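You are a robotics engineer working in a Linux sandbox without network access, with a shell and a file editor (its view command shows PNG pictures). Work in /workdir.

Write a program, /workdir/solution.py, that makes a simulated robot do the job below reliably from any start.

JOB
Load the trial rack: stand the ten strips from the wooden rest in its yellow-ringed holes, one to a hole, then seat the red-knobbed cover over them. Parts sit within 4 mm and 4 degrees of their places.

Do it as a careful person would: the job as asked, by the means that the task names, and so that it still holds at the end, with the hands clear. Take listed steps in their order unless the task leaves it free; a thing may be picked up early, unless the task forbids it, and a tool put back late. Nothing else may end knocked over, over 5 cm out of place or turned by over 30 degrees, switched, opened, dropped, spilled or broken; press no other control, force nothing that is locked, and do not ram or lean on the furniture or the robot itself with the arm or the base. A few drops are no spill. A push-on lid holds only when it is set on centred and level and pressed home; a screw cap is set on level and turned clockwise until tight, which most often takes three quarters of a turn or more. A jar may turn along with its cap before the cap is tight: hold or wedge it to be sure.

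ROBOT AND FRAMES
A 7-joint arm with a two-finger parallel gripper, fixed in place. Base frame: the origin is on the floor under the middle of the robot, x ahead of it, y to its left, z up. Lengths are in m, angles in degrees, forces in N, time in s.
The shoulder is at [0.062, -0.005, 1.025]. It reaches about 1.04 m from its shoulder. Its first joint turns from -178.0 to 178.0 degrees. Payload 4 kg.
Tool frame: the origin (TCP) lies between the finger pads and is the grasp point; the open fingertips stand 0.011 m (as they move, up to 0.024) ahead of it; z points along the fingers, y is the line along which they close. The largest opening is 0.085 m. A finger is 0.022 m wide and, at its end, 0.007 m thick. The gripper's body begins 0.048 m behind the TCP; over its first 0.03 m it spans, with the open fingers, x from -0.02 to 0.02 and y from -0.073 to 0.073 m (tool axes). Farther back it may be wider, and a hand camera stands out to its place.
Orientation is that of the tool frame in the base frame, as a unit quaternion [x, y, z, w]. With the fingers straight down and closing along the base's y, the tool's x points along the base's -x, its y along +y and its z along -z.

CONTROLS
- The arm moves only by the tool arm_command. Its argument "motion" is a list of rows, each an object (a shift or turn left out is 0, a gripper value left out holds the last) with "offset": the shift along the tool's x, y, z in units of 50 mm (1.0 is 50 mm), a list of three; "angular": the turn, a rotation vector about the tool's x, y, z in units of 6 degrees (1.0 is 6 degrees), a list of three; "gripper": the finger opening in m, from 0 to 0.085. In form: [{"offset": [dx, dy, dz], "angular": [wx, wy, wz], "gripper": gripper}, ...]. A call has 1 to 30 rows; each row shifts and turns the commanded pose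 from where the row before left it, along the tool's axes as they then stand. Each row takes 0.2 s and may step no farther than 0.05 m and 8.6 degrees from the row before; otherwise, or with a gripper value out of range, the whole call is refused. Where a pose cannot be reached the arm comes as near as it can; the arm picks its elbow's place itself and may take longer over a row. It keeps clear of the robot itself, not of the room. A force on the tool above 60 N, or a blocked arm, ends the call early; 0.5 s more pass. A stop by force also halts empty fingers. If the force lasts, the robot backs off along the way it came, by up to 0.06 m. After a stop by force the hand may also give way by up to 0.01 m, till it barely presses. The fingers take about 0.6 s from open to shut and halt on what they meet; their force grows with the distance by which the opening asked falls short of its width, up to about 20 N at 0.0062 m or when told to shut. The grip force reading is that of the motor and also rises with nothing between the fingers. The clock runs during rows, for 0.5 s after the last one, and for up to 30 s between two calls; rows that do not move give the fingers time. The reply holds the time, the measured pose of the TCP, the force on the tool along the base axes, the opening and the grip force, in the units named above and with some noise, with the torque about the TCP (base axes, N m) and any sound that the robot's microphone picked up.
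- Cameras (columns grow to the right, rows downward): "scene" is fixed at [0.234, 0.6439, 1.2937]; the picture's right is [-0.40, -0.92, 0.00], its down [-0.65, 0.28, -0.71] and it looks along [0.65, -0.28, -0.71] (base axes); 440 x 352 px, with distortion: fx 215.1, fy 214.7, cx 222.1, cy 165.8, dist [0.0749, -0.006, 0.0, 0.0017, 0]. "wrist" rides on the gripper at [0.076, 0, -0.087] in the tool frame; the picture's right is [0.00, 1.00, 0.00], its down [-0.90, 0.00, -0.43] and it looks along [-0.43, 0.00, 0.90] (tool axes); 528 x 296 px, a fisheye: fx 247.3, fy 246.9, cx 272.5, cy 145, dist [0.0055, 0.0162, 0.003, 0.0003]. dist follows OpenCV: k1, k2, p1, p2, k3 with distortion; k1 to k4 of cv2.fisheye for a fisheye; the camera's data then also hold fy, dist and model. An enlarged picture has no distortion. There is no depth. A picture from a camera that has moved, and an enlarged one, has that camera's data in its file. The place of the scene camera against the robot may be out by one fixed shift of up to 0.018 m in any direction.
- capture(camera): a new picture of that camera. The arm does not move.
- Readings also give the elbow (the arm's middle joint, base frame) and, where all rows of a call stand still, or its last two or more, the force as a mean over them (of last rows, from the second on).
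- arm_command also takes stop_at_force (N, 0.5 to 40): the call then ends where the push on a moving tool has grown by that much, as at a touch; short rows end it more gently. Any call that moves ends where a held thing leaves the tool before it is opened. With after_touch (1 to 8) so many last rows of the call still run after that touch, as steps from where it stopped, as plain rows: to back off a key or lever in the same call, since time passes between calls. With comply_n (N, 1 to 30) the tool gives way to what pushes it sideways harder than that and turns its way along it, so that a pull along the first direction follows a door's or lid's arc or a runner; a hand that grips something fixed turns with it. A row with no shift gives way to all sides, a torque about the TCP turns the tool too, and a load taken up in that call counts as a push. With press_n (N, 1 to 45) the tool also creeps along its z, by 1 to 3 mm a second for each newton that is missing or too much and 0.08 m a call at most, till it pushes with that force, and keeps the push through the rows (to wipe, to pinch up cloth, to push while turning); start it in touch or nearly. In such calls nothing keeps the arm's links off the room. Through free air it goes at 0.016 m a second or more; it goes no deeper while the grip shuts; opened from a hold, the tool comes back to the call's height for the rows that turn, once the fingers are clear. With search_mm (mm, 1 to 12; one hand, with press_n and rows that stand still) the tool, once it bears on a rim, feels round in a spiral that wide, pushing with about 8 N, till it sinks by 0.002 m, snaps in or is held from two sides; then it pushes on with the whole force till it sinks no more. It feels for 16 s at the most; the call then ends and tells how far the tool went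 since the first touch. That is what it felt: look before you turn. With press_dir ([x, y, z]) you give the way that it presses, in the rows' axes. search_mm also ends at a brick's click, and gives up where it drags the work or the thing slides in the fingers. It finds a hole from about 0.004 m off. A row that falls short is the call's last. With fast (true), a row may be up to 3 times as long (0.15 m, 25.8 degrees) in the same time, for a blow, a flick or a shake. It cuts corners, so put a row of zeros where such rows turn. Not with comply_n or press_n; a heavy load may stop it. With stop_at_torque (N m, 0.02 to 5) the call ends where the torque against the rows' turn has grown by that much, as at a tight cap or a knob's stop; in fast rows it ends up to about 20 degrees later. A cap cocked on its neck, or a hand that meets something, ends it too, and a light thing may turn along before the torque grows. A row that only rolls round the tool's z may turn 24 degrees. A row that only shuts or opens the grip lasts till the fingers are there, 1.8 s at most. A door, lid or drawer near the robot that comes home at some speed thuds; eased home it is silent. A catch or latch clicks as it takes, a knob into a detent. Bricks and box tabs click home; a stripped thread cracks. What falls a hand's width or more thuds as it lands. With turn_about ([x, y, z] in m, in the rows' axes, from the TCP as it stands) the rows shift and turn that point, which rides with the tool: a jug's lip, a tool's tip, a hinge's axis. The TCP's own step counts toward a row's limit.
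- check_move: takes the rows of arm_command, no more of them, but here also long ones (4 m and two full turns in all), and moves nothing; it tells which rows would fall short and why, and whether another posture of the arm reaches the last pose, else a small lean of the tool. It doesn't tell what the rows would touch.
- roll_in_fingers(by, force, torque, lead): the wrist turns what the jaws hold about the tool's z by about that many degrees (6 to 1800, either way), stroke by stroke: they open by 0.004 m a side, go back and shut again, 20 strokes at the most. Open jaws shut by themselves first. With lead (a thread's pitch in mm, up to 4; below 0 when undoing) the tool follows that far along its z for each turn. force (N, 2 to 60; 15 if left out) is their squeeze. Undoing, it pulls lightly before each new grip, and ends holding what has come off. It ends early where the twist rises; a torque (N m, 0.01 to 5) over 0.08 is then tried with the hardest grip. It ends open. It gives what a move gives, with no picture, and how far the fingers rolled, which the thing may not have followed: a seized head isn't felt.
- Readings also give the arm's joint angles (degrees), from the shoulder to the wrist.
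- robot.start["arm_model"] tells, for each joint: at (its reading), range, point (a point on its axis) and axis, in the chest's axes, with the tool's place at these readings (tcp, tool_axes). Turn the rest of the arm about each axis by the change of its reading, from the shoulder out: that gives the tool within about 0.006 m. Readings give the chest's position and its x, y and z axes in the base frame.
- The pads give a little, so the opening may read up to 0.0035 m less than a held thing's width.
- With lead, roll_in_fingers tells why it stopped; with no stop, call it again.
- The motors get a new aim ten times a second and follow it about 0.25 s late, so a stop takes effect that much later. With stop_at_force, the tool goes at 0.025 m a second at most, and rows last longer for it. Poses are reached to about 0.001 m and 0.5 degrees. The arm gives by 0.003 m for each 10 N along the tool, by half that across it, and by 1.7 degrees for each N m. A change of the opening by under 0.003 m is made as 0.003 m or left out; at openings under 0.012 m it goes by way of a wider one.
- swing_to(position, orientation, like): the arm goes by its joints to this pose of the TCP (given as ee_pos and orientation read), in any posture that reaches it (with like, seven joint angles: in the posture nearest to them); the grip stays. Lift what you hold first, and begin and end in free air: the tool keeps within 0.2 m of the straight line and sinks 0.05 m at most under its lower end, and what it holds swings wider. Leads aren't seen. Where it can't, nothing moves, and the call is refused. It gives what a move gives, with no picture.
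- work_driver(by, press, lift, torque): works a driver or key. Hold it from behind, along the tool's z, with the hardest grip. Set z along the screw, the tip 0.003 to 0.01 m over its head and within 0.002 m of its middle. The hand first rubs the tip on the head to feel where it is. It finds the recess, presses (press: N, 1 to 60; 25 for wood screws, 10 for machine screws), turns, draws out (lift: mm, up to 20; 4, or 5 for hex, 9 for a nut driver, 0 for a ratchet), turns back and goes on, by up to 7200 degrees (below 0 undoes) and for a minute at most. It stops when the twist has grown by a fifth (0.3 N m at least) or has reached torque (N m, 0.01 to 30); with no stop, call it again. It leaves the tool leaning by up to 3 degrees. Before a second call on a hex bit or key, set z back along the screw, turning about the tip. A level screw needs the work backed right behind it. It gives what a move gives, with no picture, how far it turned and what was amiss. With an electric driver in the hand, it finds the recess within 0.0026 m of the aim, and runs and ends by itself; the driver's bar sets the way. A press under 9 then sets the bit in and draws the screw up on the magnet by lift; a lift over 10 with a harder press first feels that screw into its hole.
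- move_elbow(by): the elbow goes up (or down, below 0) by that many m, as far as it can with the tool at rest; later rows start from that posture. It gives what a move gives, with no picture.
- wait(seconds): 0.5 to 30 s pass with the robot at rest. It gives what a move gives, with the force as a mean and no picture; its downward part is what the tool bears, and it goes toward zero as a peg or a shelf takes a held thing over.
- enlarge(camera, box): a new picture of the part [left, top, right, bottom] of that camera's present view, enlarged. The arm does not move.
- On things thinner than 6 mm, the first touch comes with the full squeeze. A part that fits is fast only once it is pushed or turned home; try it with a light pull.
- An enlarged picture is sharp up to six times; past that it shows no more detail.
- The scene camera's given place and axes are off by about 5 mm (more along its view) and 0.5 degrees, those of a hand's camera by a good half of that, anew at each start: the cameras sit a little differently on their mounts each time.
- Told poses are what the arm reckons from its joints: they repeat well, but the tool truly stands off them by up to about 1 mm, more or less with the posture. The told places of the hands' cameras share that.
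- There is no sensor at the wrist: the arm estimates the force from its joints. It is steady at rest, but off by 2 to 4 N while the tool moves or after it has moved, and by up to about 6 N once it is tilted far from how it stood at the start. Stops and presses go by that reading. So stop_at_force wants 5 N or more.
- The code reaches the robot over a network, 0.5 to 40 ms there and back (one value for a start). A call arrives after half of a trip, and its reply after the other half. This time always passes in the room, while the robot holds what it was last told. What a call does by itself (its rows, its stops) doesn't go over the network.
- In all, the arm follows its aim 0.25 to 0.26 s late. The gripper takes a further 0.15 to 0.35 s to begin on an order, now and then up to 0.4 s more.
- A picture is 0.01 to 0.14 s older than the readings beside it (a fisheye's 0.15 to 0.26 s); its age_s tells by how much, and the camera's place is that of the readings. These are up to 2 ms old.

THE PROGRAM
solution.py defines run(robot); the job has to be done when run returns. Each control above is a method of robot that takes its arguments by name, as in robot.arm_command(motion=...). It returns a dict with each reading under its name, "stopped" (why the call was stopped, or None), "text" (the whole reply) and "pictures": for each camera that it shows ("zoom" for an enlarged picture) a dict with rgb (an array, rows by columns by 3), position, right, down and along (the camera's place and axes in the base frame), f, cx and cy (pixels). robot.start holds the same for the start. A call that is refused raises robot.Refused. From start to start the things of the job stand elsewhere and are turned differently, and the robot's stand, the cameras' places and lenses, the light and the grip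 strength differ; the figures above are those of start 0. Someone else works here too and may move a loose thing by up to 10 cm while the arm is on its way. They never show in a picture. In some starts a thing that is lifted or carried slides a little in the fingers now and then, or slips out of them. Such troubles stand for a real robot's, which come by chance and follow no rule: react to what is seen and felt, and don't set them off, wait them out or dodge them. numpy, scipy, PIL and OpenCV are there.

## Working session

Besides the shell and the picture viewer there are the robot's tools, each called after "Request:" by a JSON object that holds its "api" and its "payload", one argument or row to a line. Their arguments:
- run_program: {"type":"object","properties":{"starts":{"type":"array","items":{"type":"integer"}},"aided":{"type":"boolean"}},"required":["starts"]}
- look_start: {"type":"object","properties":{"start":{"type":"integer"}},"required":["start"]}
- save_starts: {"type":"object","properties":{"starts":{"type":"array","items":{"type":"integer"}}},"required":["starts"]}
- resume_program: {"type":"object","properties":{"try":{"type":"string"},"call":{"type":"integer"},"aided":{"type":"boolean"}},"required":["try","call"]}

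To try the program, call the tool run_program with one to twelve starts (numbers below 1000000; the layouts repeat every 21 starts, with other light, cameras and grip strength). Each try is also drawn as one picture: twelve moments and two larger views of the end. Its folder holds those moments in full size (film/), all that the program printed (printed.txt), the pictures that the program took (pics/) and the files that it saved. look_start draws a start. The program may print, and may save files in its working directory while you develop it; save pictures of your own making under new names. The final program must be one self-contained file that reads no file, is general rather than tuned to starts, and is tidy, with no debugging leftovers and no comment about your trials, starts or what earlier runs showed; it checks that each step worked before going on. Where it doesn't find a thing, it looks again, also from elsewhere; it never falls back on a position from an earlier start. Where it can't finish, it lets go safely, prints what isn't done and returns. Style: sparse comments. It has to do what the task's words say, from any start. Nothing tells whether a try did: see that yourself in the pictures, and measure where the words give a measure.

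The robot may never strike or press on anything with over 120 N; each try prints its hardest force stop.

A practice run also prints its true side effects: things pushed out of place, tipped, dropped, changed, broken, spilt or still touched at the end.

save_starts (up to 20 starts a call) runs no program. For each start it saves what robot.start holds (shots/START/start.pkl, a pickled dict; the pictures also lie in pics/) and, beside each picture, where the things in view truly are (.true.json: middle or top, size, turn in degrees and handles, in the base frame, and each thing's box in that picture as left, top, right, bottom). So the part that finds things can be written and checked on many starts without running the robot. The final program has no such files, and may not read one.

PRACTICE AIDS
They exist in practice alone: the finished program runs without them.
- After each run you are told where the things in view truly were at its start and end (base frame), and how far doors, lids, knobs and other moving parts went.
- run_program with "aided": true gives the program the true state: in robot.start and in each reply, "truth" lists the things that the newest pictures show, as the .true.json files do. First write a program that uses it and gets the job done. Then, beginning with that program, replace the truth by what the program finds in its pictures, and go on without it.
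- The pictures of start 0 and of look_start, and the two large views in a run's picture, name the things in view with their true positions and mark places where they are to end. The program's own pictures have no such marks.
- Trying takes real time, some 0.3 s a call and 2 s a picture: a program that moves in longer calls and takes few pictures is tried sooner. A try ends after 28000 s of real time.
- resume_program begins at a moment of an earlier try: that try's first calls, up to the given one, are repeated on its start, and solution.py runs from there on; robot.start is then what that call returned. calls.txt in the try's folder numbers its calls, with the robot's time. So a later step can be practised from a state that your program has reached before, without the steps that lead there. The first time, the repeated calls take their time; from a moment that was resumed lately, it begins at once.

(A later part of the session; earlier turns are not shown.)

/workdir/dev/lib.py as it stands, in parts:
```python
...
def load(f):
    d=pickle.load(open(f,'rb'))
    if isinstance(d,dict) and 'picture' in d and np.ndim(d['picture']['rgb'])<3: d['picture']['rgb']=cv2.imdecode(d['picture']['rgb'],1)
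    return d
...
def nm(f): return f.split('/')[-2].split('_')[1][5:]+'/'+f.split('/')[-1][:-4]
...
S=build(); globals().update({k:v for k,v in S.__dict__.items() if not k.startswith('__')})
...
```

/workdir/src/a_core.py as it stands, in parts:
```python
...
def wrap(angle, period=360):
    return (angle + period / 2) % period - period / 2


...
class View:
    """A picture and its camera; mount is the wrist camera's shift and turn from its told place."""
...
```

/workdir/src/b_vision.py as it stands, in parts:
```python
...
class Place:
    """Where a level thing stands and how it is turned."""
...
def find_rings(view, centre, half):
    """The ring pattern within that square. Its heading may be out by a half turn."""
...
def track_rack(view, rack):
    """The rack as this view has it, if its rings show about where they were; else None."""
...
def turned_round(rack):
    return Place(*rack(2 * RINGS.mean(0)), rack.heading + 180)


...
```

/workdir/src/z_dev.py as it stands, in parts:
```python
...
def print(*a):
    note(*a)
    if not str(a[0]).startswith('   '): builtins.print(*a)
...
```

```bash
cd /workdir; cat src/c_task.py; cat src/z_dev.py; cat summ.sh
```

```text
CARRY_HEIGHT = TABLE + 0.22
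CLEAR_HEIGHT = TABLE + 0.34
WIDE, NARROW = 0.085, 0.013
SEATED_RIM = RACK_TOP - COVER_OVERLAP + COVER_WALL


def square(centre, half):
    return around(centre, half, 2 * half).reshape(-1, 3)


def strip_grasp(strip, lean):
    """The pads astride the strip's rear end, short of the rail."""
    R = attitude(strip.heading, lean)
    inset = 0.011 - 0.009 / np.tan(np.radians(lean))
    return strip([inset - LENGTH / 2, 0, -0.010]) - R @ PAD_HEEL, R


def knob_grasp(cover, heading, lean):
    R = attitude(heading, lean)
    p = cover([0, 0, 0.016]) - R @ [0, 0, 0.016]
    return p + UP * (cover.centre[2] + 0.005 - (p + R @ PAD_HEEL)[2]), R


def carried(pose, source, target):
    """The tool's pose when what it holds has gone from source to target."""
    turn = spin(target.heading - source.heading)
    return target.centre + turn @ (pose[0] - source.centre), turn @ pose[1]


class Job:
    def __init__(self, robot):
        self.arm = Arm(robot)
        self.eye = Eye(self.arm)
        self.kinematics = self.arm.kinematics
        self.rack = self.rest = self.cover = self.approach = None
        for camera in ('wrist', 'scene'):
            self.rest = self.rest or find_rest(View(robot.start['pictures'][camera]), self.kinematics.shoulder, 0.95)
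        self.bearing = self.kinematics.bearing(self.rest.centre if self.rest else self.arm.p)
        self.strips, self.filled, self.covered = [], set(), False

    def require(self, done, failure):
        if not done:
            raise Trouble(failure)

    # Looking.

    def search(self, finder, name):
        """Look over the table from one bearing after another."""
        for offset in (0, 25, -25, 55, -55, 90, -90, 130, -130):
            bearing = self.bearing + offset
            p = np.r_[self.kinematics.shoulder[:2], CLEAR_HEIGHT + 0.03] + 0.47 * level(bearing)
            if self.arm.travel(p, attitude(bearing, 33), CLEAR_HEIGHT):
                view = self.eye.wide()
                self.rest = self.rest or find_rest(view, view.origin, 0.5)
                self.cover = self.cover or find_cover(view, view.origin, 0.5)
                found = finder(view, view.origin, 0.5)
                if found:
                    return found
        raise Trouble(f'the {name} is not to be seen')

    def look_down(self, point, distance, half, height=CARRY_HEIGHT):
        poses = [looking_at(point, self.kinematics.bearing(point), lean, distance) for lean in (25, 30, 35, 15, 5)]
        pose = poses[np.minimum(self.kinematics.margin(poses), 5).argmax()]
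        self.arm.travel(*pose, height)
        return self.eye.close(square(point, half))

    def find_rack(self):
        for attempt in range(4):
            if attempt or not self.rack:
                self.rack = self.search(find_rings, 'rack')
            view = self.look_down(self.rack(RINGS.mean(0)), 0.28, 0.13)
            rack = find_rings(view, self.rack.centre, 0.2)
            if rack:
                rack = max(rack, turned_round(rack), key=lambda r: outline_contrast(view, r, RACK_HALF, (0.004, 0.008)))
                rack = track_rack(view, rack)
            if rack and outline_contrast(view, rack, RACK_HALF, (0.004, 0.008)) > 0.08:
                self.rack, self.bearing = rack, self.kinematics.bearing(rack.centre)
                check('rack', rack)  # DEV
                return view
        raise Trouble('the rings of the rack do not show')

    def find_rest(self):
        for attempt in range(4):
            if attempt or not self.rest:
                self.rest = self.search(find_rest, 'wooden rest')
            for _ in range(2):
                view = self.look_down(self.rest.centre + 0.02 * UP, 0.28, 0.13)
                aim, self.rest = self.rest, find_rest(view, self.rest.centre, 0.2)
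                if not self.rest:
                    break
                if np.linalg.norm(self.rest.centre - aim.centre) < 0.025:
                    self.strips = find_strips(view, self.rest)
                    check('rest', self.rest, len(self.strips))  # DEV
                    return
        raise Trouble('the wooden rest does not show')

    def find_cover(self):
        for attempt in range(4):
            if attempt or not self.cover:
                self.cover = self.search(find_cover, 'cover')
            for _ in range(2):
                aim, self.cover = self.cover, self.sight_cover(self.cover)
                if not self.cover:
                    break
                if np.linalg.norm(self.cover.centre - aim.centre) < 0.025:
                    check('cover', self.cover)  # DEV
                    return
        raise Trouble('the cover does not show')

    def sight_cover(self, expected):
        view = self.look_down(expected.centre, 0.29, 0.135, CLEAR_HEIGHT)
        cover = find_cover(view, expected.centre, 0.15, expected.centre[2])
        return cover and fit_outline(view, cover, COVER_HALF, 0.02)

    def calibrate(self):
        for _ in range(3):
            views = [self.find_rack()]
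            self.rest = self.rest or self.search(find_rest, 'wooden rest')
            self.choose_approach()
            rings = self.rack(RINGS)
            for heading, lean in ((self.bearing - 0.4 * wrap(self.approach - self.bearing), 20), (self.approach, -25)):
                self.arm.travel(*looking_at(rings.mean(0), heading, lean, 0.22), CARRY_HEIGHT)
                views.append(self.eye.close(rings, 22))
            result = calibrate(views, self.rack)
            if result:
                self.eye.mount, self.rack = result
                note('mount', np.round(self.eye.mount * [1e3, 1e3, 1e3, 57.3, 57.3, 57.3], 2))  # DEV
                check('rack', self.rack)  # DEV
                return
        raise Trouble('the views of the rack do not agree')

    # The strips.

    def choose_approach(self):
        """The side of the rack on which the hand stays while it holds a strip upright."""
        side = np.sign(wrap(self.kinematics.bearing(self.rest.centre) - self.bearing))
        headings = self.bearing + side * np.array([110, 120, 100, 130, 90, 145, 75, 160])
        corners = self.rack(RINGS[[0, 4, 5, 9]]) + 0.05 * UP
        margins = self.kinematics.margin([(p, attitude(h, lean)) for h in headings for p in corners for lean in (-45, -58)])
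        self.approach = headings[np.minimum(margins.reshape(len(headings), -1).min(1), 12).argmax()]
        note('approach', round(self.approach - self.bearing), np.round(margins.reshape(len(headings), -1).min(1)))  # DEV

    def next_hole(self):
        """The free hole farthest from the hand, so that the hand never passes over a standing strip."""
        return min(set(range(len(RINGS))) - self.filled, key=lambda i: self.rack(RINGS[i]) @ level(self.approach))

    def next_strip(self):
        """The strip that can be taken with the steepest lean, headed away from the hand."""
        options = []
        for strip in self.strips:
            bearing = self.kinematics.bearing(strip.centre)
            outward = Place(*strip.centre, bearing + wrap(strip.heading - bearing, 180))
            options += [(strip, outward, lean) for lean in (45, 42, 39, 36, 33, 30, 27)]
        poses = [strip_grasp(outward, lean) for _, outward, lean in options]
        margins = np.minimum(self.kinematics.margin(poses), self.kinematics.margin([(p + 0.04 * UP, R) for p, R in poses]))
        self.require(margins.max() > 3, 'the strips are out of reach')
        strip, outward, lean = max((o for o, m in zip(options, margins) if m > 3),
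                                   key=lambda o: o[2] + np.linalg.norm(o[0].centre - self.kinematics.shoulder))
        self.strips.remove(strip)
        return outward, lean

    def holds_strip(self):
        return 0.0012 < self.arm.gap < 0.008

    def take_strip(self, expected, lean):
        arm = self.arm
        p, R = strip_grasp(expected, lean)
        if not arm.travel(p + 0.035 * UP, R, CARRY_HEIGHT, grip=NARROW):
            return None
        strip = fit_strip(self.eye.close(expected([[-0.042, 0, 0], [0.042, 0, 0]])), expected, 0.006)
        check('strip', strip, lean)  # DEV
        if not strip or np.linalg.norm(strip.centre - expected.centre) > 0.005:
            return None
        p, R = strip_grasp(strip, lean)
        if not (arm.move(p + 0.022 * UP, R) and arm.feel([(p + 0.003 * UP, 0.005), (p, 0.0015)], 12)):
            return None
        arm.grip(0)
        if not self.holds_strip():
            arm.grip(NARROW)
            return None
        p, R = arm.pose
        end = (strip([-LENGTH / 2, 0, 0]) - p) @ R
        arm.rise_to(p[2] + 0.03, step=0.01)
        return Held(end * [1, 0, 1], level(strip.heading) @ R * [1, 0, 1])

    def upright(self, held, tip):
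        R = attitude(self.approach, held.lean - 90)
        return tip - R @ held.tip, R

    def insertion_depth(self, p, R):
        """How far the tool may go down from this pose, at which the tip is level with the plate."""
        corner = p + R @ CAMERA_CORNER
        beside = np.any(np.abs((corner - self.rack.centre) @ spin(self.rack.heading))[:2] > RACK_HALF + 0.03)
        floor = RAIL_TOP + 0.008 if beside else RACK_TOP + 0.006
        return min((p + R @ PAD_TOE)[2] - RACK_TOP - 0.0025, corner[2] - floor, HOLE_DEPTH - 0.0005)

    def aiming_pose(self, held, number, attempt):
        """The tip near its hole, where no standing strip lies behind it in the picture."""
        stubs = (self.rack(RINGS[list(self.filled)])[:, None] + np.outer(np.linspace(0, 0.022, 8), UP)).reshape(-1, 3)
        poses = []
        for back in (0, 0.015, 0.03, 0.045, 0.06):
            for side in (0, 0.007, -0.007, 0.013, -0.013):
                p, R = self.upright(held, self.rack(RINGS[number]) + spin(self.approach) @ [back, side, 0.026])
                lens = p + R @ LENS
                rays = unit(p + held(lattice(np.linspace(0.048, 0.078, 8), [0])[:, 0]) @ R.T - lens)
                if np.all(rays @ unit(stubs - lens).T < np.cos(0.05)):
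                    poses.append((p, R))
        return poses[attempt % len(poses)] if poses else (p, R)

    def aim(self, held, number):
        """Measure the strip and the rings in one picture; None for what does not show."""
        p, R = self.arm.pose
        hole = self.rack(RINGS[number])
        rings = [ring for ring in self.rack(RINGS) if np.linalg.norm(ring - hole) < 0.03]
        view = self.eye.close([*(p + held([[-0.010, 0, 0], [0.075, 0, 0]]) @ R.T), *rings], 16)
        return measure_held(view, (p, R), held), track_rack(view, self.rack)

    def insert(self, held, number, dodge):
        """Lower the strip into its hole and let it go. At a touch the strip stays in the hand."""
        arm = self.arm
        hole = self.rack(RINGS[number])
        p, R = self.upright(held, hole + spin(self.approach) @ dodge)
        depth = self.insertion_depth(p, R)
        if not arm.move(p + 0.005 * UP, R, step=0.008, settle=2):
            return False
        if not arm.feel([(p - 0.004 * UP, 0.001), (p - (depth - 0.003) * UP, 0.004), (p - depth * UP, 0.0015)], 9):
            note('   touch at', round((p - arm.p)[2] / MM, 1), arm.reading['wrist_force'])  # DEV
            if p[2] - arm.p[2] < 0.004 or not self.holds_strip():
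                return False
            if not arm.feel([(p - depth * UP, 0.002)], 12) and p[2] - arm.p[2] < min(depth, 0.038) - 0.004:
                return False
        note('   released at', round((p - arm.pose[0])[2] / MM, 1))  # DEV
        arm.grip(NARROW)
        arm.move(arm.p + 0.055 * UP, step=0.012, settle=SETTLE)
        return True

    def stand(self, held):
        """Bring the held strip to the next hole. Tells whether it was let go there."""
        arm = self.arm
        dodges = [(0, 0, 0), (0, 0, 0), (1.3, 0, 0), (-1.3, 0, 0), (0, 0.9, 0), (0, -0.9, 0)]
        away = True
        for attempt in range(12):
            number = self.next_hole()
            pose = self.aiming_pose(held, number, attempt)
            if away:
                arm.travel(*pose, CARRY_HEIGHT)
            else:
                arm.rise_to(pose[0][2], step=0.008)
                arm.move(*pose, settle=SETTLE)
            if not self.holds_strip():
                return False
            measured, rack = self.aim(held, number)
            away = rack is None
            if away:
                self.find_rack()
                self.choose_approach()
                continue
            self.rack = rack
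            if not measured:
                continue
            drift, held = np.linalg.norm(measured.tip - held.tip), measured
            check('held', held, arm.pose, self.rack(RINGS[number]))  # DEV
            if drift > 0.003:
                continue
            if self.insert(held, number, np.array(dodges.pop(0)) * MM):
                if self.stands(number):
                    self.filled.add(number)
                return True
            if not dodges:
                break
        raise Trouble('a strip does not go into its hole')

    def stands(self, number):
        for shift in (0, 0.012, -0.024):
            if shift:
                self.arm.move(self.arm.p + shift * level(self.approach + 90), settle=SETTLE)
            view = self.eye.close(square(self.rack(RINGS[number]) + 0.01 * UP, 0.022), 10)
            if stands_in(view, (track_rack(view, self.rack) or self.rack)(RINGS[number])):
                return True
        return False

    def load_strips(self):
        for _ in range(2 * len(RINGS)):
            if not self.strips:
                self.arm.rise_to(CARRY_HEIGHT, grip=WIDE)
                self.find_rest()
                self.require(self.strips, 'no strip is left on the rest')
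            held = self.take_strip(*self.next_strip())
            if not held:
                self.strips = []
            elif not self.stand(held):
                note('LOST', self.arm.pose[0])  # DEV
                self.strips = []
            if len(self.filled) == len(RINGS):
                return
        raise Trouble('the strips do not stay in the hand')

    # The cover.

    def cover_route(self, source, target):
        """Places of the cover: up, back toward the robot and so clear of what stands behind it, across, and over target."""
        height = max(source.centre[2] + 0.02, RACK_TOP + 0.045 + COVER_WALL)
        back = [place.centre[:2] - 0.05 * level(self.kinematics.bearing(place.centre))[:2] for place in (source, target)]
        spots = [source.centre[:2], back[0], np.mean(back, 0), back[1], target.centre[:2]]
        headings = [source.heading] * 3 + [target.heading] * 2
        return [Place(*spot, height, heading) for spot, heading in zip(spots, headings)]

    def take_cover(self, target):
        """Grip the knob so that the hand also reaches the target, which is returned as the cover will be turned."""
        arm, cover = self.arm, self.cover
        here, there = (self.kinematics.bearing(place.centre) for place in (cover, target))
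        twist = wrap(target.heading - cover.heading - (there - here), 180)
        target = Place(*target.centre, cover.heading + there - here + twist)
        route = [cover, *self.cover_route(cover, target), target]
        grips = [(here - share * twist, lean) for lean in (15, 22, 30) for share in (0.5, 0.25, 0)]
        margins = self.kinematics.margin([carried(knob_grasp(cover, *grip), cover, place) for grip in grips for place in route])
        grip = grips[np.minimum(margins.reshape(len(grips), -1).min(1), 6).argmax()]
        note('cover grip', round(twist), np.round([grip[0] - here, grip[1]]), np.round(margins.reshape(len(grips), -1).min(1)))  # DEV
        p, R = knob_grasp(cover, *grip)
        if not arm.move(p + 0.06 * UP, R, grip=0.05, settle=SETTLE):
            return None
        cover = fit_outline(self.eye.wide(), cover, COVER_HALF)
        check('cover', cover)  # DEV
        if not cover or np.linalg.norm(cover.centre - self.cover.centre) > 0.006:
            return None
        p, R = knob_grasp(cover, *grip)
        if not (arm.move(p + 0.03 * UP) and arm.feel([(p, 0.004)], 12)):
            return None
        arm.grip(0)
        if not self.holds_cover():
            arm.grip(0.05)
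            return None
        self.cover = cover
        return target

    def holds_cover(self):
        return abs(self.arm.gap - KNOB_WIDTH) < 0.005

    def move_cover(self, place, step=0.025, settle=1):
        pose = carried((self.arm.p, self.arm.R), self.cover, place)
        self.cover = place
        return self.arm.move(*pose, step=step, turn=5, settle=settle) and self.holds_cover()

    def lower_cover(self, target):
        """Measure the cover in the hand and lower it until it bears. Tells whether that was at the target's height."""
        arm = self.arm
        for rise in (self.cover.centre[2] - target.centre[2], COVER_OVERLAP + 0.008):
            if not self.move_cover(Place(*(target.centre + rise * UP), target.heading), 0.012, SETTLE):
                return False
            self.cover = fit_outline(self.eye.wide(), self.cover, COVER_HALF, 0.01) or self.cover
            check('cover', self.cover)  # DEV
        self.move_cover(Place(*(target.centre + (COVER_OVERLAP + 0.004) * UP), target.heading), 0.012, 2)
        start = arm.p
        arm.feel([(start - (COVER_OVERLAP + 0.011) * UP, 0.0015)], 12)
        self.cover = Place(*(self.cover.centre + arm.pose[0] - start), self.cover.heading)
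        note('   cover bears at', round((self.cover.centre - target.centre)[2] / MM, 1), arm.reading['wrist_force'])  # DEV
        return self.cover.centre[2] < target.centre[2] + 0.003

    def carry_cover(self, target):
        return all(self.move_cover(place) for place in self.cover_route(self.cover, target)) and self.lower_cover(target)

    def release_cover(self):
        self.arm.grip(0.05)
        self.arm.move(self.arm.p + 0.05 * UP, step=0.012)
        self.arm.rise_to(CARRY_HEIGHT, grip=WIDE)

    def seat_cover(self):
        self.arm.rise_to(CARRY_HEIGHT, grip=WIDE)
        for _ in range(4):
            self.find_rack()
            self.find_cover()
            home = self.cover
            seat = self.take_cover(Place(*self.rack.centre[:2], SEATED_RIM, self.rack.heading))
            if not seat:
                self.arm.rise_to(CLEAR_HEIGHT, grip=WIDE)
                continue
            if self.carry_cover(seat):
                self.release_cover()
                self.cover = self.sight_cover(seat) or seat
                check('cover', self.cover, np.round((self.cover.centre - seat.centre) / MM, 1))  # DEV
                off = self.cover.centre - seat.centre
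                self.covered = abs(off[2]) < 0.003 and np.linalg.norm(off[:2]) < 0.005
                if self.covered:
                    return
                home = self.take_cover(home)
            if self.holds_cover():
                self.carry_cover(home)
            self.release_cover()
            self.arm.rise_to(CLEAR_HEIGHT)
        raise Trouble('the cover does not seat')


def run(robot):
    job = Job(robot)
    try:
        job.calibrate()
        job.load_strips()
        job.seat_cover()
    except Trouble as trouble:
        print(f'Not done: {trouble}. {len(job.filled)} of {len(RINGS)} strips stand; the cover is not seated.')
    job.arm.rise_to(CARRY_HEIGHT)


import pickle, builtins, traceback, time
_S = {'log': [], 'truth': None, 'n': 0, 'robot': None, 'clock': 0}
np.set_printoptions(precision=2, suppress=True, linewidth=200)
def note(*a):
    _S['log'].append(f"{_S['clock']:6.1f} " + ' '.join(str(x) for x in a).replace('np.float64', '').replace('array', ''))
def print(*a):
    note(*a)
    if not str(a[0]).startswith('   '): builtins.print(*a)
def _near(name, p):
    T = [t for t in (_S['truth'] or []) if t['name'] == name]
    return min(T, key=lambda t: np.linalg.norm(np.array(t['centre'])[:2] - p[:2]) + 0.3 * abs(t['centre'][2] - p[2])) if T else None
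def check(kind, thing, *a):
    if thing is None: return note(kind, 'NONE', *a)
    if kind == 'held':
        (p, R), hole = a; mid = p + R @ thing([0.032, 0, -0.001]); t = _near('test strip', mid)
        F = spin(heading_of(R[:, 0]))
        return note('held lean %.1f' % thing.lean, 'tip-hole', (p + R @ thing.tip - hole) @ F / MM, t and ('err', (mid - t['centre']) @ F / MM, t['tilt']))
    name, dz, dy = {'rack': ('trial rack', 0.025, 0), 'rest': ('wooden rest', -0.006, 90), 'cover': ('trial cover', 0.0075, 0), 'strip': ('test strip', 0.001, 0)}[kind]
    t = _near(name, thing.centre)
    note(kind, np.round(thing.centre / MM), round(thing.heading, 1), *a, t and ('err', (thing.centre - t['centre'] - dz * UP) / MM, round(wrap(thing.heading - t['yaw'] - dy, 180), 1), t['tilt']))
_run = run
def run(robot):
    known = {}
    def wrapper(name):
        f = getattr(robot, name)
        def g(**k):
            r = f(**k); _S['n'] += 1; _S['clock'] = r.get('clock', _S['clock'])
            if name in ('capture', 'enlarge'):
                _S['truth'] = r.get('truth'); fr = traceback.extract_stack(limit=6); tag = [x.name for x in fr if x.name not in ('g', 'close', 'wide', 'look_down')][-1]
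                pic = dict(r['pictures']['zoom' if name == 'enlarge' else k['camera']]); job = _S.get('job')
                pic['rgb'] = cv2.imencode('.png', np.asarray(pic['rgb'], np.uint8))[1]
                pickle.dump(dict(picture=pic, truth=_S['truth'], pose=job.arm.pose, mount=job.eye.mount, rack=job.rack and job.rack.values, args=_S.get('args')), open(f"v{_S['n']:03d}_{tag}.pkl", 'wb'))
                for t in _S['truth'] or []:
                    if t['name'] in ('trial rack', 'wooden rest', 'trial cover'):
                        o = known.get(t['name'])
                        if o and np.linalg.norm(np.subtract(o['centre'], t['centre'])) > 0.0025 and not (t['name'] == 'trial cover' and t['centre'][2] > 0.79): note('MOVED', t['name'], o['centre'], o['yaw'], t['centre'], t['yaw'])
                        known[t['name']] = t
                note(f"  [{_S['n']} {tag}]")
            elif 'sound' in r['text'] or 'heard' in r['text']: note('SOUND', [l for l in r['text'].split('\n') if 'sound' in l or 'heard' in l])
            return r
        setattr(robot, name, g)
    for n in ('capture', 'enlarge', 'arm_command', 'swing_to'): wrapper(n)
    oi = Job.__init__
    def init(self, r): oi(self, r); _S['job'] = self
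    Job.__init__ = init
    oa = Job.aim
    def aim(self, held, number): _S['args'] = (held.end, held.along, number); return oa(self, held, number)
    Job.aim = aim
    try: _run(robot)
    except Exception: note(traceback.format_exc()); raise
    finally:
        j = _S.get('job'); note('END filled', j and len(j.filled), 'covered', j and j.covered)
        open('log.txt', 'w').write('\n'.join(_S['log']) + '\n')
#!/bin/bash
# summ.sh RUN : the notable lines of each log
for d in runs/$1_start*; do echo "== ${d#runs/}: $(grep END $d/log.txt) aims $(grep -c 'aim\]' $d/log.txt)"; grep -E "touch|NONE|LOST|MOVED|SOUND|not arrived|Not done|Traceback|Error|STRAY" $d/log.txt | cut -c1-170; done
```

```bash
cd /workdir/dev; cat lib.py; echo ------; cat t21.py; echo ------; cat t25.py; echo ------; cat t27.py; echo -----; cat show.py; ls ../runs | sed 's/_start.*//' | sort | uniq -c | tr '\n' ' '; nproc
```

```text
import pickle,glob,sys,cv2,numpy as np
sys.path.insert(0,'/workdir')
def load(f):
    d=pickle.load(open(f,'rb'))
    if isinstance(d,dict) and 'picture' in d and np.ndim(d['picture']['rgb'])<3: d['picture']['rgb']=cv2.imdecode(d['picture']['rgb'],1)
    return d
def tile(ims,cols,sc=1,names=None,out='/workdir/m1.png'):
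    h=max(i.shape[0] for i in ims); w=max(i.shape[1] for i in ims); T=[]
    for k,i in enumerate(ims):
        i=np.nan_to_num(i)
        if i.ndim==2: i=np.dstack([i]*3)
        t=np.zeros((h,w,3),np.uint8); t[:i.shape[0],:i.shape[1]]=np.clip(i,0,255)
        t=cv2.resize(t,None,fx=sc,fy=sc,interpolation=cv2.INTER_AREA if sc<1 else cv2.INTER_CUBIC)
        if names: cv2.putText(t,str(names[k]),(2,12),0,0.42,(255,255,0),1)
        T.append(t)
    while len(T)%cols: T.append(T[0]*0)
    cv2.imwrite(out,np.vstack([np.hstack(T[i:i+cols]) for i in range(0,len(T),cols)])[...,::-1])
def nm(f): return f.split('/')[-2].split('_')[1][5:]+'/'+f.split('/')[-1][:-4]
import types
def build():
    src=''.join(open(f'/workdir/src/{n}.py').read() for n in ('a_core','b_vision','c_task'))
    m=types.ModuleType('S'); m.note=print; m.check=lambda *a:None; exec(compile(src,'S','exec'),m.__dict__); return m
S=build(); globals().update({k:v for k,v in S.__dict__.items() if not k.startswith('__')})
np.set_printoptions(precision=2,suppress=True,linewidth=170)
def get(T,name): return [t for t in T if t['name']==name]
------
from lib import *
import time,json
out=[]
S.print=lambda *a: out.append(a[0].strip())
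fs=sorted(glob.glob('/workdir/runs/01[45]*/v*_search.pkl')+glob.glob('/workdir/runs/01[45]*/v*_find_rest.pkl'))
for f in fs:
    d=load(f); t=get(d['truth'],'wooden rest')
    v=View(d['picture'],d['mount']); t0=time.time()
    r=find_rest(v,v.origin,0.5); dt=time.time()-t0
    print(nm(f),out[-1],'%.1fs'%dt,'vis' if t else 'hidden', None if not r else (r.centre if not t else ((r.centre-t[0]['centre'])[:2]*1e3,wrap(r.heading-t[0]['yaw']-90,180))))
for k in sorted(map(int,[x.split('/')[-1] for x in glob.glob('/workdir/shots/*')])):
    st=pickle.load(open(f'/workdir/shots/{k}/start.pkl','rb'))
    T=[]
    for j in glob.glob(f'/workdir/shots/{k}/**/*.true.json',recursive=True):
        x=json.load(open(j)); T+=x if isinstance(x,list) else x.get('things',[])
    t=get(T,'wooden rest'); row=[k]
    for cam in ('scene','wrist'):
        v=View(st['pictures'][cam]); r=find_rest(v,np.array([0.06,0,0]),1.0)
        row+=[cam,out[-1],None if not r else (r.centre if not t else ((r.centre-t[0]['centre'])[:2]*1e3))]
    print(*row)
------
from lib import *
out=[]; S.print=lambda *a: out.append(a[0])
fs=sorted(glob.glob('/workdir/runs/01[456]*/v*_find_rest.pkl'))
for f in fs:
    d=load(f); t=get(d['truth'],'wooden rest'); v=View(d['picture'],d['mount']); c=np.array(t[0]['centre'])
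    T=[x for x in get(d['truth'],'test strip') if x['tilt']<5]
    out.clear(); r=find_rest(v,c,0.2); st=find_strips(v,r)
    e=np.array([min(np.linalg.norm(s.centre[:2]-x['centre'][:2]) for x in T) for s in st])*1e3
    sc=np.array([list(map(float,o.split()[1:])) for o in out if 'fit_strip' in o])
    print(nm(f),out[0].strip(),len(T),len(st),len(sc),'err max %.1f'%e.max(),sc.min(0))
E=[];SC=[]
for f in sorted(glob.glob('/workdir/runs/01[456]*/v*_take_strip.pkl')):
    d=load(f); v=View(d['picture'],d['mount']); p,R=d['pose']
    T=[x for x in get(d['truth'],'test strip') if x['tilt']<5]
    x=min(T,key=lambda x:np.linalg.norm((np.array(x['centre'])-p-0.05*level(heading_of(R[:,0])))[:2]))
    h=heading_of(R[:,0]); c=np.array(x['centre'])+[0,0,0.001]
    out.clear(); s=fit_strip(v,Place(*(c+[0.002,-0.001,0]),h),0.006); SC.append(list(map(float,out[0].split()[1:])))
    if s: E.append(np.r_[(s.centre-c)[:2]@spin(h)[:2,:2]*1e3,wrap(s.heading-x['yaw'],180)])
    else: print('none',f)
E=np.array(E); print(len(E),E.mean(0),E.std(0),np.abs(E).max(0),np.min(SC,0))
------
from lib import *
import time
S.print=lambda *a:None
def surface(points,rack,rest):
    points=points.copy(); points[...,2]=TABLE+THICKNESS
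    points[np.all(np.abs(rest.local(points))[...,:2]<REST_HALF,-1),2]=REST_TOP+0.013
    points[np.all(np.abs(rack.local(points))[...,:2]<RACK_HALF,-1),2]=RACK_TOP+THICKNESS
    return points
def job(f):
    d=load(f); v=View(d['picture'],d['mount']); rack=Place(*d['rack'])
    r=[t for g in sorted(glob.glob(f.rsplit('/',1)[0]+'/v*find_rest.pkl'))[:1] for t in get(load(g)['truth'],'wooden rest')][0]
    rest=Place(*r['centre'][:2],REST_TOP,r['yaw']+90)
    p,R=d['pose']; c=p+R@(LENS+SIGHT*0.28)
    t0=time.time(); st=find_strays(v,surface(around(c,0.15,0.5*MM),rack,rest),np.arange(0,180,2)); dt=time.time()-t0
    T=[x for x in get(d['truth'],'test strip') if abs(x['tilt']-90)>30]
    row=[];hit=set()
    for s in st:
        e=[abs(s.local(np.array(x['centre']))[0])*0.25+abs(s.local(np.array(x['centre']))[1]) for x in T]
        if T and min(e)<0.009:
            x=T[int(np.argmin(e))]; hit.add(int(np.argmin(e)))
            if x['centre'][2]!=0.779: row.append('z%d:%.2f(%.0f,%.0f,%.0f)'%(x['centre'][2]*1e3,s.score,*(s.local(np.array(x['centre']))[:2]*1e3),wrap(s.heading-x['yaw'])))
        else: row.append('F%.2f@%d'%(s.score,s.centre[2]*1e3))
    return ' '.join([nm(f),'%.0fs'%dt,*row,'| missed',str([int(x['centre'][2]*1e3) for i,x in enumerate(T) if i not in hit and x['centre'][2]!=0.779])])
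from multiprocessing import Pool
cv2.setNumThreads(1)
print('\n'.join(Pool().map(job,sorted(glob.glob(sys.argv[1])))))
-----
from lib import *
fs=sys.argv[3:]
tile([load(f)['picture']['rgb'] for f in fs],int(sys.argv[1]),float(sys.argv[2]),[nm(f) for f in fs])
      1 002       1 004       1 005       1 006       1 007       1 008       1 009       1 010       1 011       6 012       2 013       2 014      12 015      12 016       1 017       1 018       1 019       1 020       1 021       3 022 2
```

```bash
cd /workdir/dev; (timeout 550 python3 t25.py > /tmp/t25.txt 2>&1 &) ; timeout 550 python3 t21.py > /tmp/t21.txt 2>&1; sleep 20; cut -c1-150 /tmp/t25.txt; awk 'NR%2==0' /tmp/t21.txt | cut -c1-150 | head -70
```

```text
1/v022_find_rest rest score 0.25 10 10 10 err max 1.3 [0.18 0.14]
12/v022_find_rest rest score 0.29 10 10 10 err max 0.8 [0.24 0.15]
105/v019_find_rest rest score 0.27 10 10 10 err max 0.8 [0.16 0.12]
107/v022_find_rest rest score 0.23 10 10 10 err max 1.8 [0.15 0.12]
107/v179_find_rest rest score 0.24 1 1 1 err max 1.1 [0.21 0.15]
108/v019_find_rest rest score 0.26 10 10 12 err max 1.5 [0.16 0.07]
109/v019_find_rest rest score 0.26 10 10 10 err max 1.2 [0.24 0.14]
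110/v019_find_rest rest score 0.24 10 10 10 err max 1.6 [0.23 0.17]
111/v018_find_rest rest score 0.26 10 10 10 err max 0.6 [0.22 0.16]
112/v019_find_rest rest score 0.28 10 10 10 err max 1.7 [0.24 0.12]
113/v026_find_rest rest score 0.30 10 10 10 err max 1.1 [0.22 0.14]
115/v019_find_rest rest score 0.27 10 10 10 err max 1.7 [0.19 0.14]
118/v018_find_rest rest score 0.27 10 10 10 err max 1.4 [0.17 0.12]
110/v019_find_rest rest score 0.23 10 10 10 err max 1.3 [0.2  0.13]
114/v019_find_rest rest score 0.22 10 10 10 err max 1.5 [0.21 0.14]
114/v146_find_rest rest score 0.22 3 3 3 err max 1.4 [0.22 0.15]
114/v167_find_rest rest score 0.22 2 2 2 err max 1.4 [0.21 0.15]
116/v019_find_rest rest score 0.25 10 10 10 err max 1.5 [0.2  0.15]
119/v019_find_rest rest score 0.27 10 10 10 err max 1.1 [0.23 0.15]
120/v019_find_rest rest score 0.29 10 10 10 err max 1.2 [0.21 0.11]
121/v019_find_rest rest score 0.27 10 10 10 err max 1.7 [0.19 0.12]
122/v018_find_rest rest score 0.27 10 10 10 err max 1.0 [0.2  0.14]
122/v127_find_rest rest score 0.28 4 4 4 err max 1.0 [0.21 0.15]
123/v019_find_rest rest score 0.27 10 10 10 err max 1.2 [0.17 0.12]
124/v019_find_rest rest score 0.25 10 10 10 err max 1.4 [0.2  0.13]
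125/v018_find_rest rest score 0.27 10 10 10 err max 0.9 [0.23 0.14]
126/v019_find_rest rest score 0.24 10 10 10 err max 0.9 [0.19 0.14]
127/v019_find_rest rest score 0.26 10 10 10 err max 1.4 [0.25 0.15]
229 [-0.02 -0.02 -0.02] [0.82 0.55 0.32] [2.85 1.57 0.78] [0.28 0.16]
1/v011_search rest score 0.17 0.6s vis (array([ 0.8, -0.2]), -1.0)
12/v004_search rest score 0.12 0.6s hidden None
12/v022_find_rest rest score 0.27 0.6s vis (array([-1.67,  1.13]), 0.0)
105/v019_find_rest rest score 0.26 0.6s vis (array([ 0.07, -0.95]), 0.0)
107/v004_search rest score 0.17 0.6s vis (array([ 5.4, -2.2]), 0.0)
107/v022_find_rest rest score 0.22 0.6s vis (array([ 1.33, -5.16]), 0.0)
108/v004_search rest score 0.23 0.6s vis (array([2.3, 5.6]), 0.0)
108/v197_search rest score 0.25 0.5s vis (array([-0.55,  1.61]), -3.0)
109/v019_find_rest rest score 0.24 0.5s vis (array([ 0.34, -2.73]), 0.0)
110/v019_find_rest rest score 0.23 0.6s vis (array([-0.34, -0.54]), 0.0)
111/v018_find_rest rest score 0.24 0.5s vis (array([1.9 , 0.24]), 0.0)
112/v019_find_rest rest score 0.26 0.6s vis (array([0.22, 0.47]), 1.0)
113/v004_search rest score 0.12 0.6s hidden None
113/v015_search rest score 0.24 0.6s vis (array([-1.3,  0.1]), -2.0)
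113/v208_search rest score 0.28 0.6s vis (array([4.14, 1.48]), 1.0)
114/v011_search rest score 0.16 0.6s vis (array([-4.3,  5. ]), -1.0)
114/v017_search rest score 0.16 0.6s vis (array([0.7, 4.7]), 2.0)
114/v023_search rest score 0.12 0.6s hidden None
114/v030_search rest score 0.12 0.6s hidden None
115/v004_search rest score 0.23 0.6s vis (array([2.5, 0.2]), 0.0)
116/v004_search rest score 0.19 0.6s vis (array([-3.4, -0.3]), 1.0)
116/v014_search rest score 0.18 0.5s hidden [ 0.68 -0.1   0.76]
116/v020_search rest score 0.12 0.5s hidden None
116/v026_search rest score 0.12 0.6s hidden None
116/v033_search rest score 0.12 0.6s hidden None
118/v018_find_rest rest score 0.26 0.6s vis (array([-0.26,  0.91]), 1.0)
1 scene rest score 0.18 [ 0.71 -0.11  0.76] wrist rest score 0.19 [ 0.7  -0.12  0.76]
3 scene rest score 0.17 [-6. -5.] wrist rest score 0.22 [-1.  0.]
5 scene rest score 0.13 [20. 13.] wrist rest score 0.16 [-5. -7.]
7 scene rest score 0.12 None wrist rest score 0.16 [-7.  1.]
9 scene rest score 0.13 [  7. -26.] wrist rest score 0.25 [-3. -1.]
11 scene rest score 0.15 [ 0. -8.] wrist rest score 0.17 [-5. -3.]
13 scene rest score 0.16 [-5.  9.] wrist rest score 0.19 [-10.  -1.]
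15 scene rest score 0.18 [13. 10.] wrist rest score 0.16 [-7. 10.]
17 scene rest score 0.14 [0.67 0.05 0.76] wrist rest score 0.12 None
19 scene rest score 0.14 [ 0.62 -0.02  0.76] wrist rest score 0.12 None
21 scene rest score 0.14 [21. -7.] wrist rest score 0.19 [1. 3.]
42 scene rest score 0.15 [16. 23.] wrist rest score 0.17 [-4. -7.]
```

```bash
cd /workdir; grep -H MOVED runs/01[456]*/log.txt | cut -c1-200; for d in runs/01[456]*; do tail -1 $d/log.txt; done | tr '\n' ';'; ls runs/016_start110; cat runs/016_start110/printed.txt; head -70 runs/016_start110/log.txt | cut -c1-170
```

```text
runs/016_start116/log.txt: 429.7 MOVED trial rack [0.653, 0.136, 0.775] -80.0 [0.648, 0.136, 0.775] -77.0
 445.1 END filled 10 covered True; 430.2 END filled 10 covered True; 465.6 END filled 10 covered True; 430.1 END filled 10 covered True; 439.4 END filled 10 covered True; 444.8 END filled 10 covered True; 249.8 END filled 4 covered False; 463.2 END filled 10 covered True; 439.7 END filled 10 covered True; 470.7 END filled 10 covered True;  75.4 END filled 0 covered False; 429.0 END filled 10 covered True;  66.6 END filled 0 covered False; 436.5 END filled 10 covered True; 500.4 END filled 10 covered True; 337.0 END filled 8 covered False; 429.7 END filled 10 covered True; 441.2 END filled 10 covered True; 453.2 END filled 10 covered True; 491.6 END filled 10 covered True; 265.2 END filled 6 covered False; 493.1 END filled 10 covered True; 443.9 END filled 10 covered True; 422.7 END filled 10 covered True; 456.4 END filled 10 covered True; 436.7 END filled 10 covered True;calls.txt
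film
film.png
log.txt
pics
printed.txt
solution.py
v004_search.pkl
v007_find_rack.pkl
v011_calibrate.pkl
v015_calibrate.pkl
v019_find_rest.pkl
v023_take_strip.pkl
v031_aim.pkl
v036_stands.pkl
v040_take_strip.pkl
v048_aim.pkl
v053_stands.pkl
v057_take_strip.pkl
v065_aim.pkl
v070_stands.pkl
v074_take_strip.pkl
v082_aim.pkl
v087_stands.pkl
v091_take_strip.pkl
v099_aim.pkl
v104_stands.pkl
v108_take_strip.pkl
v116_aim.pkl
v121_stands.pkl
v125_take_strip.pkl
v133_aim.pkl
v138_stands.pkl
v142_take_strip.pkl
v150_aim.pkl
v155_stands.pkl
v159_take_strip.pkl
v167_aim.pkl
v172_stands.pkl
v176_take_strip.pkl
v184_aim.pkl
v189_stands.pkl
v193_find_rack.pkl
v197_search.pkl
v200_sight_cover.pkl
v202_take_cover.pkl
v212_lower_cover.pkl
v214_lower_cover.pkl
v223_sight_cover.pkl
   0.0       rest score 0.26
  14.4   [4 search]
  18.3   [7 find_rack]
  18.3 rack [676. 166. 802.] 89.5 ('err', ([3.03, 0.9 , 1.5 ]), (0.5), 0)
  18.3 approach -110 [ 43.  52.  33.  42.  21.  32. -83.  23.]
  24.8   [11 calibrate]
  35.8   [15 calibrate]
  35.8 mount [-1.07  2.14  2.1  -0.11  0.11  0.16]
  35.8 rack [673. 165. 800.] 89.3 ('err', ([ 0.21,  0.28, -0.08]), (0.3), 0)
  43.8   [19 find_rest]
  43.8       rest score 0.23
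  43.8 rest [662. -62. 758.] 21 10 ('err', ([ 1.9 ,  0.92, -0.  ]), 0.0, 0)
  51.4   [23 take_strip]
  51.4 strip [728. -97. 780.] 18.0 45 ('err', ([-0.1 ,  0.25,  0.  ]), (0.0), 0)
  69.3   [31 aim]
  69.3       held: sides 0.63 end 0.59 tip 0.83 [-0.82  0.21  0.2   0.8 ]
  69.3 held lean 44.9 tip-hole [-0.86  0.68 25.79] ('err', ([-1.13, -0.23, -0.3 ]), 90)
  75.9    released at 42.2
  79.6   [36 stands]
  79.6       stub: sides 0.68 top 0.75 at 20.1 [0.6 0.6]
  90.4   [40 take_strip]
  90.4 strip [717. -71. 780.] 20.8 45 ('err', ([ 0.51, -0.24,  0.  ]), (-0.2), 0)
 107.7   [48 aim]
 107.7       held: sides 0.62 end 0.61 tip 1.19 [ 0.25  0.08 -0.1   0.6 ]
 107.7 held lean 44.9 tip-hole [ 0.18 -0.25 25.89] ('err', ([-0.77,  0.64, -0.08]), 90)
 114.3    released at 42.1
 117.7   [53 stands]
 117.7       stub: sides 0.70 top 0.81 at 20.2 [-0.5 -0.4]
 130.7   [57 take_strip]
 130.7 strip [709. -44. 780.] 22.8 45 ('err', ([ 0.22, -0.02,  0.  ]), (-0.2), 0)
 144.6   [65 aim]
 144.6       held: sides 0.64 end 0.57 tip 1.04 [-0.68  0.53  0.3   0.8 ]
 144.6 held lean 45.0 tip-hole [ 0.48 13.77 26.16] ('err', ([-0.33,  0.3 , -0.06]), 90)
 151.4    released at 42.0
 154.8   [70 stands]
 154.8       stub: sides 0.60 top 0.79 at 19.9 [0.7 0.7]
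 167.6   [74 take_strip]
 167.6 strip [697. -18. 780.] 23.5 45 ('err', ([0.63, 0.51, 0.  ]), (-0.5), 0)
 181.6   [82 aim]
 181.6       held: sides 0.64 end 0.65 tip 0.93 [ 0.04  0.56 -0.   -1.3 ]
 181.6 held lean 47.5 tip-hole [-3.61 12.94 26.06] ('err', ([-0.11,  0.31, -0.21]), 93)
 188.4    released at 42.7
 192.1   [87 stands]
 192.1       stub: sides 0.60 top 0.77 at 20.9 [0.2 0.6]
 201.4   [91 take_strip]
 201.4 strip [688.   8. 780.] 19.3 45 ('err', ([ 0.13, -0.17,  0.  ]), (0.2), 0)
 217.9   [99 aim]
 217.9       held: sides 0.61 end 0.60 tip 0.89 [ 0.89 -0.67  0.1   0.4 ]
 217.9 held lean 45.2 tip-hole [-0.12 12.94 26.55] ('err', ([-0.88,  0.29,  0.37]), 90)
 224.7    released at 41.8
 228.1   [104 stands]
 228.1       stub: sides 0.60 top 0.77 at 19.6 [-0.4 -0.3]
 241.8   [108 take_strip]
 241.8 strip [ 631. -134.  780.] 23.8 45 ('err', ([0.09, 0.16, 0.  ]), (-0.2), 0)
 261.6   [116 aim]
 261.6       held: sides 0.60 end 0.58 tip 0.89 [ 0.31 -0.04 -0.1   0.5 ]
 261.6 held lean 45.0 tip-hole [ 0.26 12.03 25.85] ('err', ([-0.11,  0.43, -0.22]), 90)
 268.4    released at 41.9
 272.1   [121 stands]
 272.1       stub: sides 0.59 top 0.77 at 20.2 [-0.4 -0. ]
 285.6   [125 take_strip]
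 285.6 strip [ 623. -107.  780.] 18.0 45 ('err', ([0.36, 0.32, 0.  ]), (0.0), 0)
 306.0   [133 aim]
 306.0       held: sides 0.61 end 0.55 tip 0.67 [ 1.14 -0.59 -0.7   0.1 ]
 306.0 held lean 44.8 tip-hole [ 0.92 12.69 26.54] ('err', ([0.32, 0.18, 0.42]), 90)
 312.8    released at 42.7
 316.7   [138 stands]
 316.7       stub: sides 0.62 top 0.79 at 20.1 [-0.5 -0.4]
 330.5   [142 take_strip]
 330.5 strip [611. -81. 780.] 20.0 45 ('err', ([ 0.16, -0.32,  0.  ]), (0.0), 0)
```

View /workdir/start0/pics/000_scene.png

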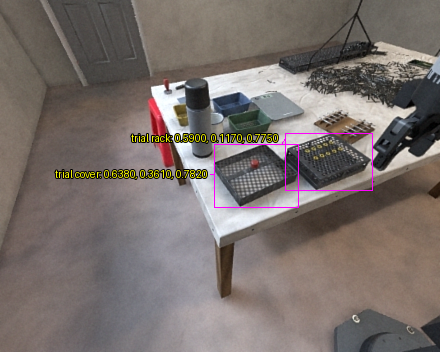

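```bash
cd /workdir/dev; tail -22 ../runs/016_start116/log.txt | cut -c1-170; cat > t28.py <<'E'
from lib import *
S.print=lambda *a:None
for f in sorted(glob.glob('/workdir/runs/01[456]*/v*_lower_cover.pkl')):
    d=load(f); v=View(d['picture'],d['mount']); rack=Place(*d['rack'])
    r=find_rings(v,rack.centre,0.15); t=track_rack(v,rack)
    if r: r=min(r,turned_round(r),key=lambda x:abs(wrap(x.heading-rack.heading)))
    print(nm(f),round(d['pose'][0][2],3),r and (r.values-rack.values)*[1e3,1e3,1e3,1],t and (t.values-rack.values)*[1e3,1e3,1e3,1])
E
python3 t28.py; python3 show.py 2 1.3 $(ls ../runs/016_start11[04]/v*lower_cover.pkl)
```

```text
 385.1       stub: sides 0.65 top 0.79 at 20.6 [0.3 0.3]
 392.4   [193 find_rack]
 392.4 rack [654. 136. 800.] -80.0 ('err', ([1.04, 0.25, 0.15]), (-0.0), 0)
 397.8   [197 sight_cover]
 397.8       outline [23 24 20 21] [ 0.7 -0.3  0.4 -0.6]
 397.8 cover [634. 403. 790.] 121.4 ('err', ([0.31, 0.44, 0.94]), (0.4), 0)
 397.8 cover grip 1 [-0. 15.] [52. 52. 52. 44. 44. 44. 34. 34. 34.]
 399.9   [199 take_cover]
 399.9       outline [17 23 23 12] [ 0.7  0.6 -1.  -0. ]
 399.9 cover [635. 404. 789.] 121.3 ('err', ([ 0.99,  1.04, -0.06]), (0.3), 0)
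 413.7   [209 lower_cover]
 413.7       outline [10 23 21  6] [ 0.8  1.5 -2.  -0.2]
 413.7 cover [655. 138. 883.] 99.8 ('err', ([ 1.88,  0.76, -2.47]), (-0.2), 0)
 415.7   [211 lower_cover]
 415.7       outline [ 7 23 23  5] [ 0.5 -0.1  0.8 -0.2]
 415.7 cover [655. 136. 849.] 99.7 ('err', ([ 1.56,  1.16, -1.71]), (-0.3), 0)
 420.0    cover bears at -1.5 [0.5, 0.1, 9.0]
 429.7 MOVED trial rack [0.653, 0.136, 0.775] -80.0 [0.648, 0.136, 0.775] -77.0
 429.7   [220 sight_cover]
 429.7       outline [15 23 19 24] [-0.2  0.5  0.8 -1. ]
 429.7 cover [652. 135. 833.] 103.0 [-2.2 -1.5  0.8] ('err', ([ 0.85, -0.25,  1.25]), (0.0), 0)
 429.7 END filled 10 covered True
1/v222_lower_cover 0.916 [38.74  9.4  -0.14 -0.1 ] None
1/v224_lower_cover 0.88 [ 0.93  1.35 -0.14  1.8 ] None
12/v212_lower_cover 0.916 [0.28 0.7  0.11 0.69] [ 0.11  0.92 -0.27  0.01]
12/v214_lower_cover 0.884 [0.93 0.94 0.11 0.99] [-0.04  1.    0.36  0.87]
105/v222_lower_cover 0.916 [0.88 0.97 0.16 0.49] None
105/v224_lower_cover 0.88 [-0.1   1.17  0.16  0.49] None
107/v216_lower_cover 0.916 [ -1.11  -1.02  -0.11 361.72] None
107/v218_lower_cover 0.879 [ 0.75  0.28 -0.11 -1.03] None
108/v212_lower_cover 0.916 [ -0.31  -0.37   0.16 360.43] [ 0.28 -0.36 -0.52 -0.06]
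108/v214_lower_cover 0.88 [  0.27  -1.13   0.16 361.16] None
109/v208_lower_cover 0.915 [   0.65    1.43   -0.03 -361.54] None
109/v210_lower_cover 0.88 None None
111/v213_lower_cover 0.916 [ 1.14  0.43  0.12 -1.23] [ 0.6  -0.1  -0.28  0.1 ]
111/v215_lower_cover 0.88 [  1.    -1.05   0.12 360.97] [ 0.38 -0.19  0.27 -0.05]
112/v211_lower_cover 0.916 None None
112/v213_lower_cover 0.881 None None
113/v223_lower_cover 0.916 [   0.04    1.25   -0.16 -358.83] None
113/v225_lower_cover 0.885 None None
115/v209_lower_cover 0.917 [ 3.17 26.17  0.49  8.44] None
115/v211_lower_cover 0.88 [ 1.8  -0.4   0.49 -0.21] None
118/v211_lower_cover 0.916 [-1.05  0.73  0.15  1.77] [-0.08  0.44 -0.34  0.07]
118/v213_lower_cover 0.879 [0.45 3.39 0.15 0.48] [-0.14 -0.06 -1.43 -0.37]
110/v212_lower_cover 0.916 [ 5.13  3.3  -0.05  3.02] None
110/v214_lower_cover 0.878 [-0.73 -3.28 -0.05 -2.39] None
116/v209_lower_cover 0.916 [ -1.02   0.62  -0.15 358.96] None
116/v211_lower_cover 0.881 [ 0.5   0.66 -0.15 -1.04] None
119/v212_lower_cover 0.916 [ 1.95  3.33 -0.17  1.33] None
119/v214_lower_cover 0.879 [ 4.4   1.82 -0.17  0.33] None
120/v209_lower_cover 0.916 [ 4.6   1.76  0.3  -4.13] None
120/v211_lower_cover 0.88 [-6.51  2.3   0.3   6.27] None
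121/v209_lower_cover 0.916 [ 0.08 -0.75  0.02  0.25] [ 0.14 -0.02  0.1   0.28]
121/v211_lower_cover 0.881 [-0.68 -1.48  0.02  1.35] [-0.07 -0.18  0.11 -0.03]
123/v209_lower_cover 0.916 [-1.85 -1.44  0.1   7.19] None
123/v211_lower_cover 0.879 [-1.01  1.55  0.1   0.1 ] None
124/v209_lower_cover 0.916 [-0.28  0.96 -0.01  0.13] [ 0.15  0.5   0.29 -0.03]
124/v211_lower_cover 0.879 [ 0.24  0.87 -0.01 -0.93] [ 0.    0.55  0.87 -0.06]
125/v208_lower_cover 0.916 [-0.39 -4.27 -0.03 14.99] None
125/v210_lower_cover 0.879 [ 0.95  5.04 -0.03  2.92] None
126/v209_lower_cover 0.916 [ 2.    1.45  0.26 -1.64] None
126/v211_lower_cover 0.879 [1.84 0.93 0.26 0.65] None
127/v212_lower_cover 0.916 [ 0.84  0.25 -0.01  0.47] None
127/v214_lower_cover 0.88 [ 0.84  1.25 -0.01  0.47] None
```

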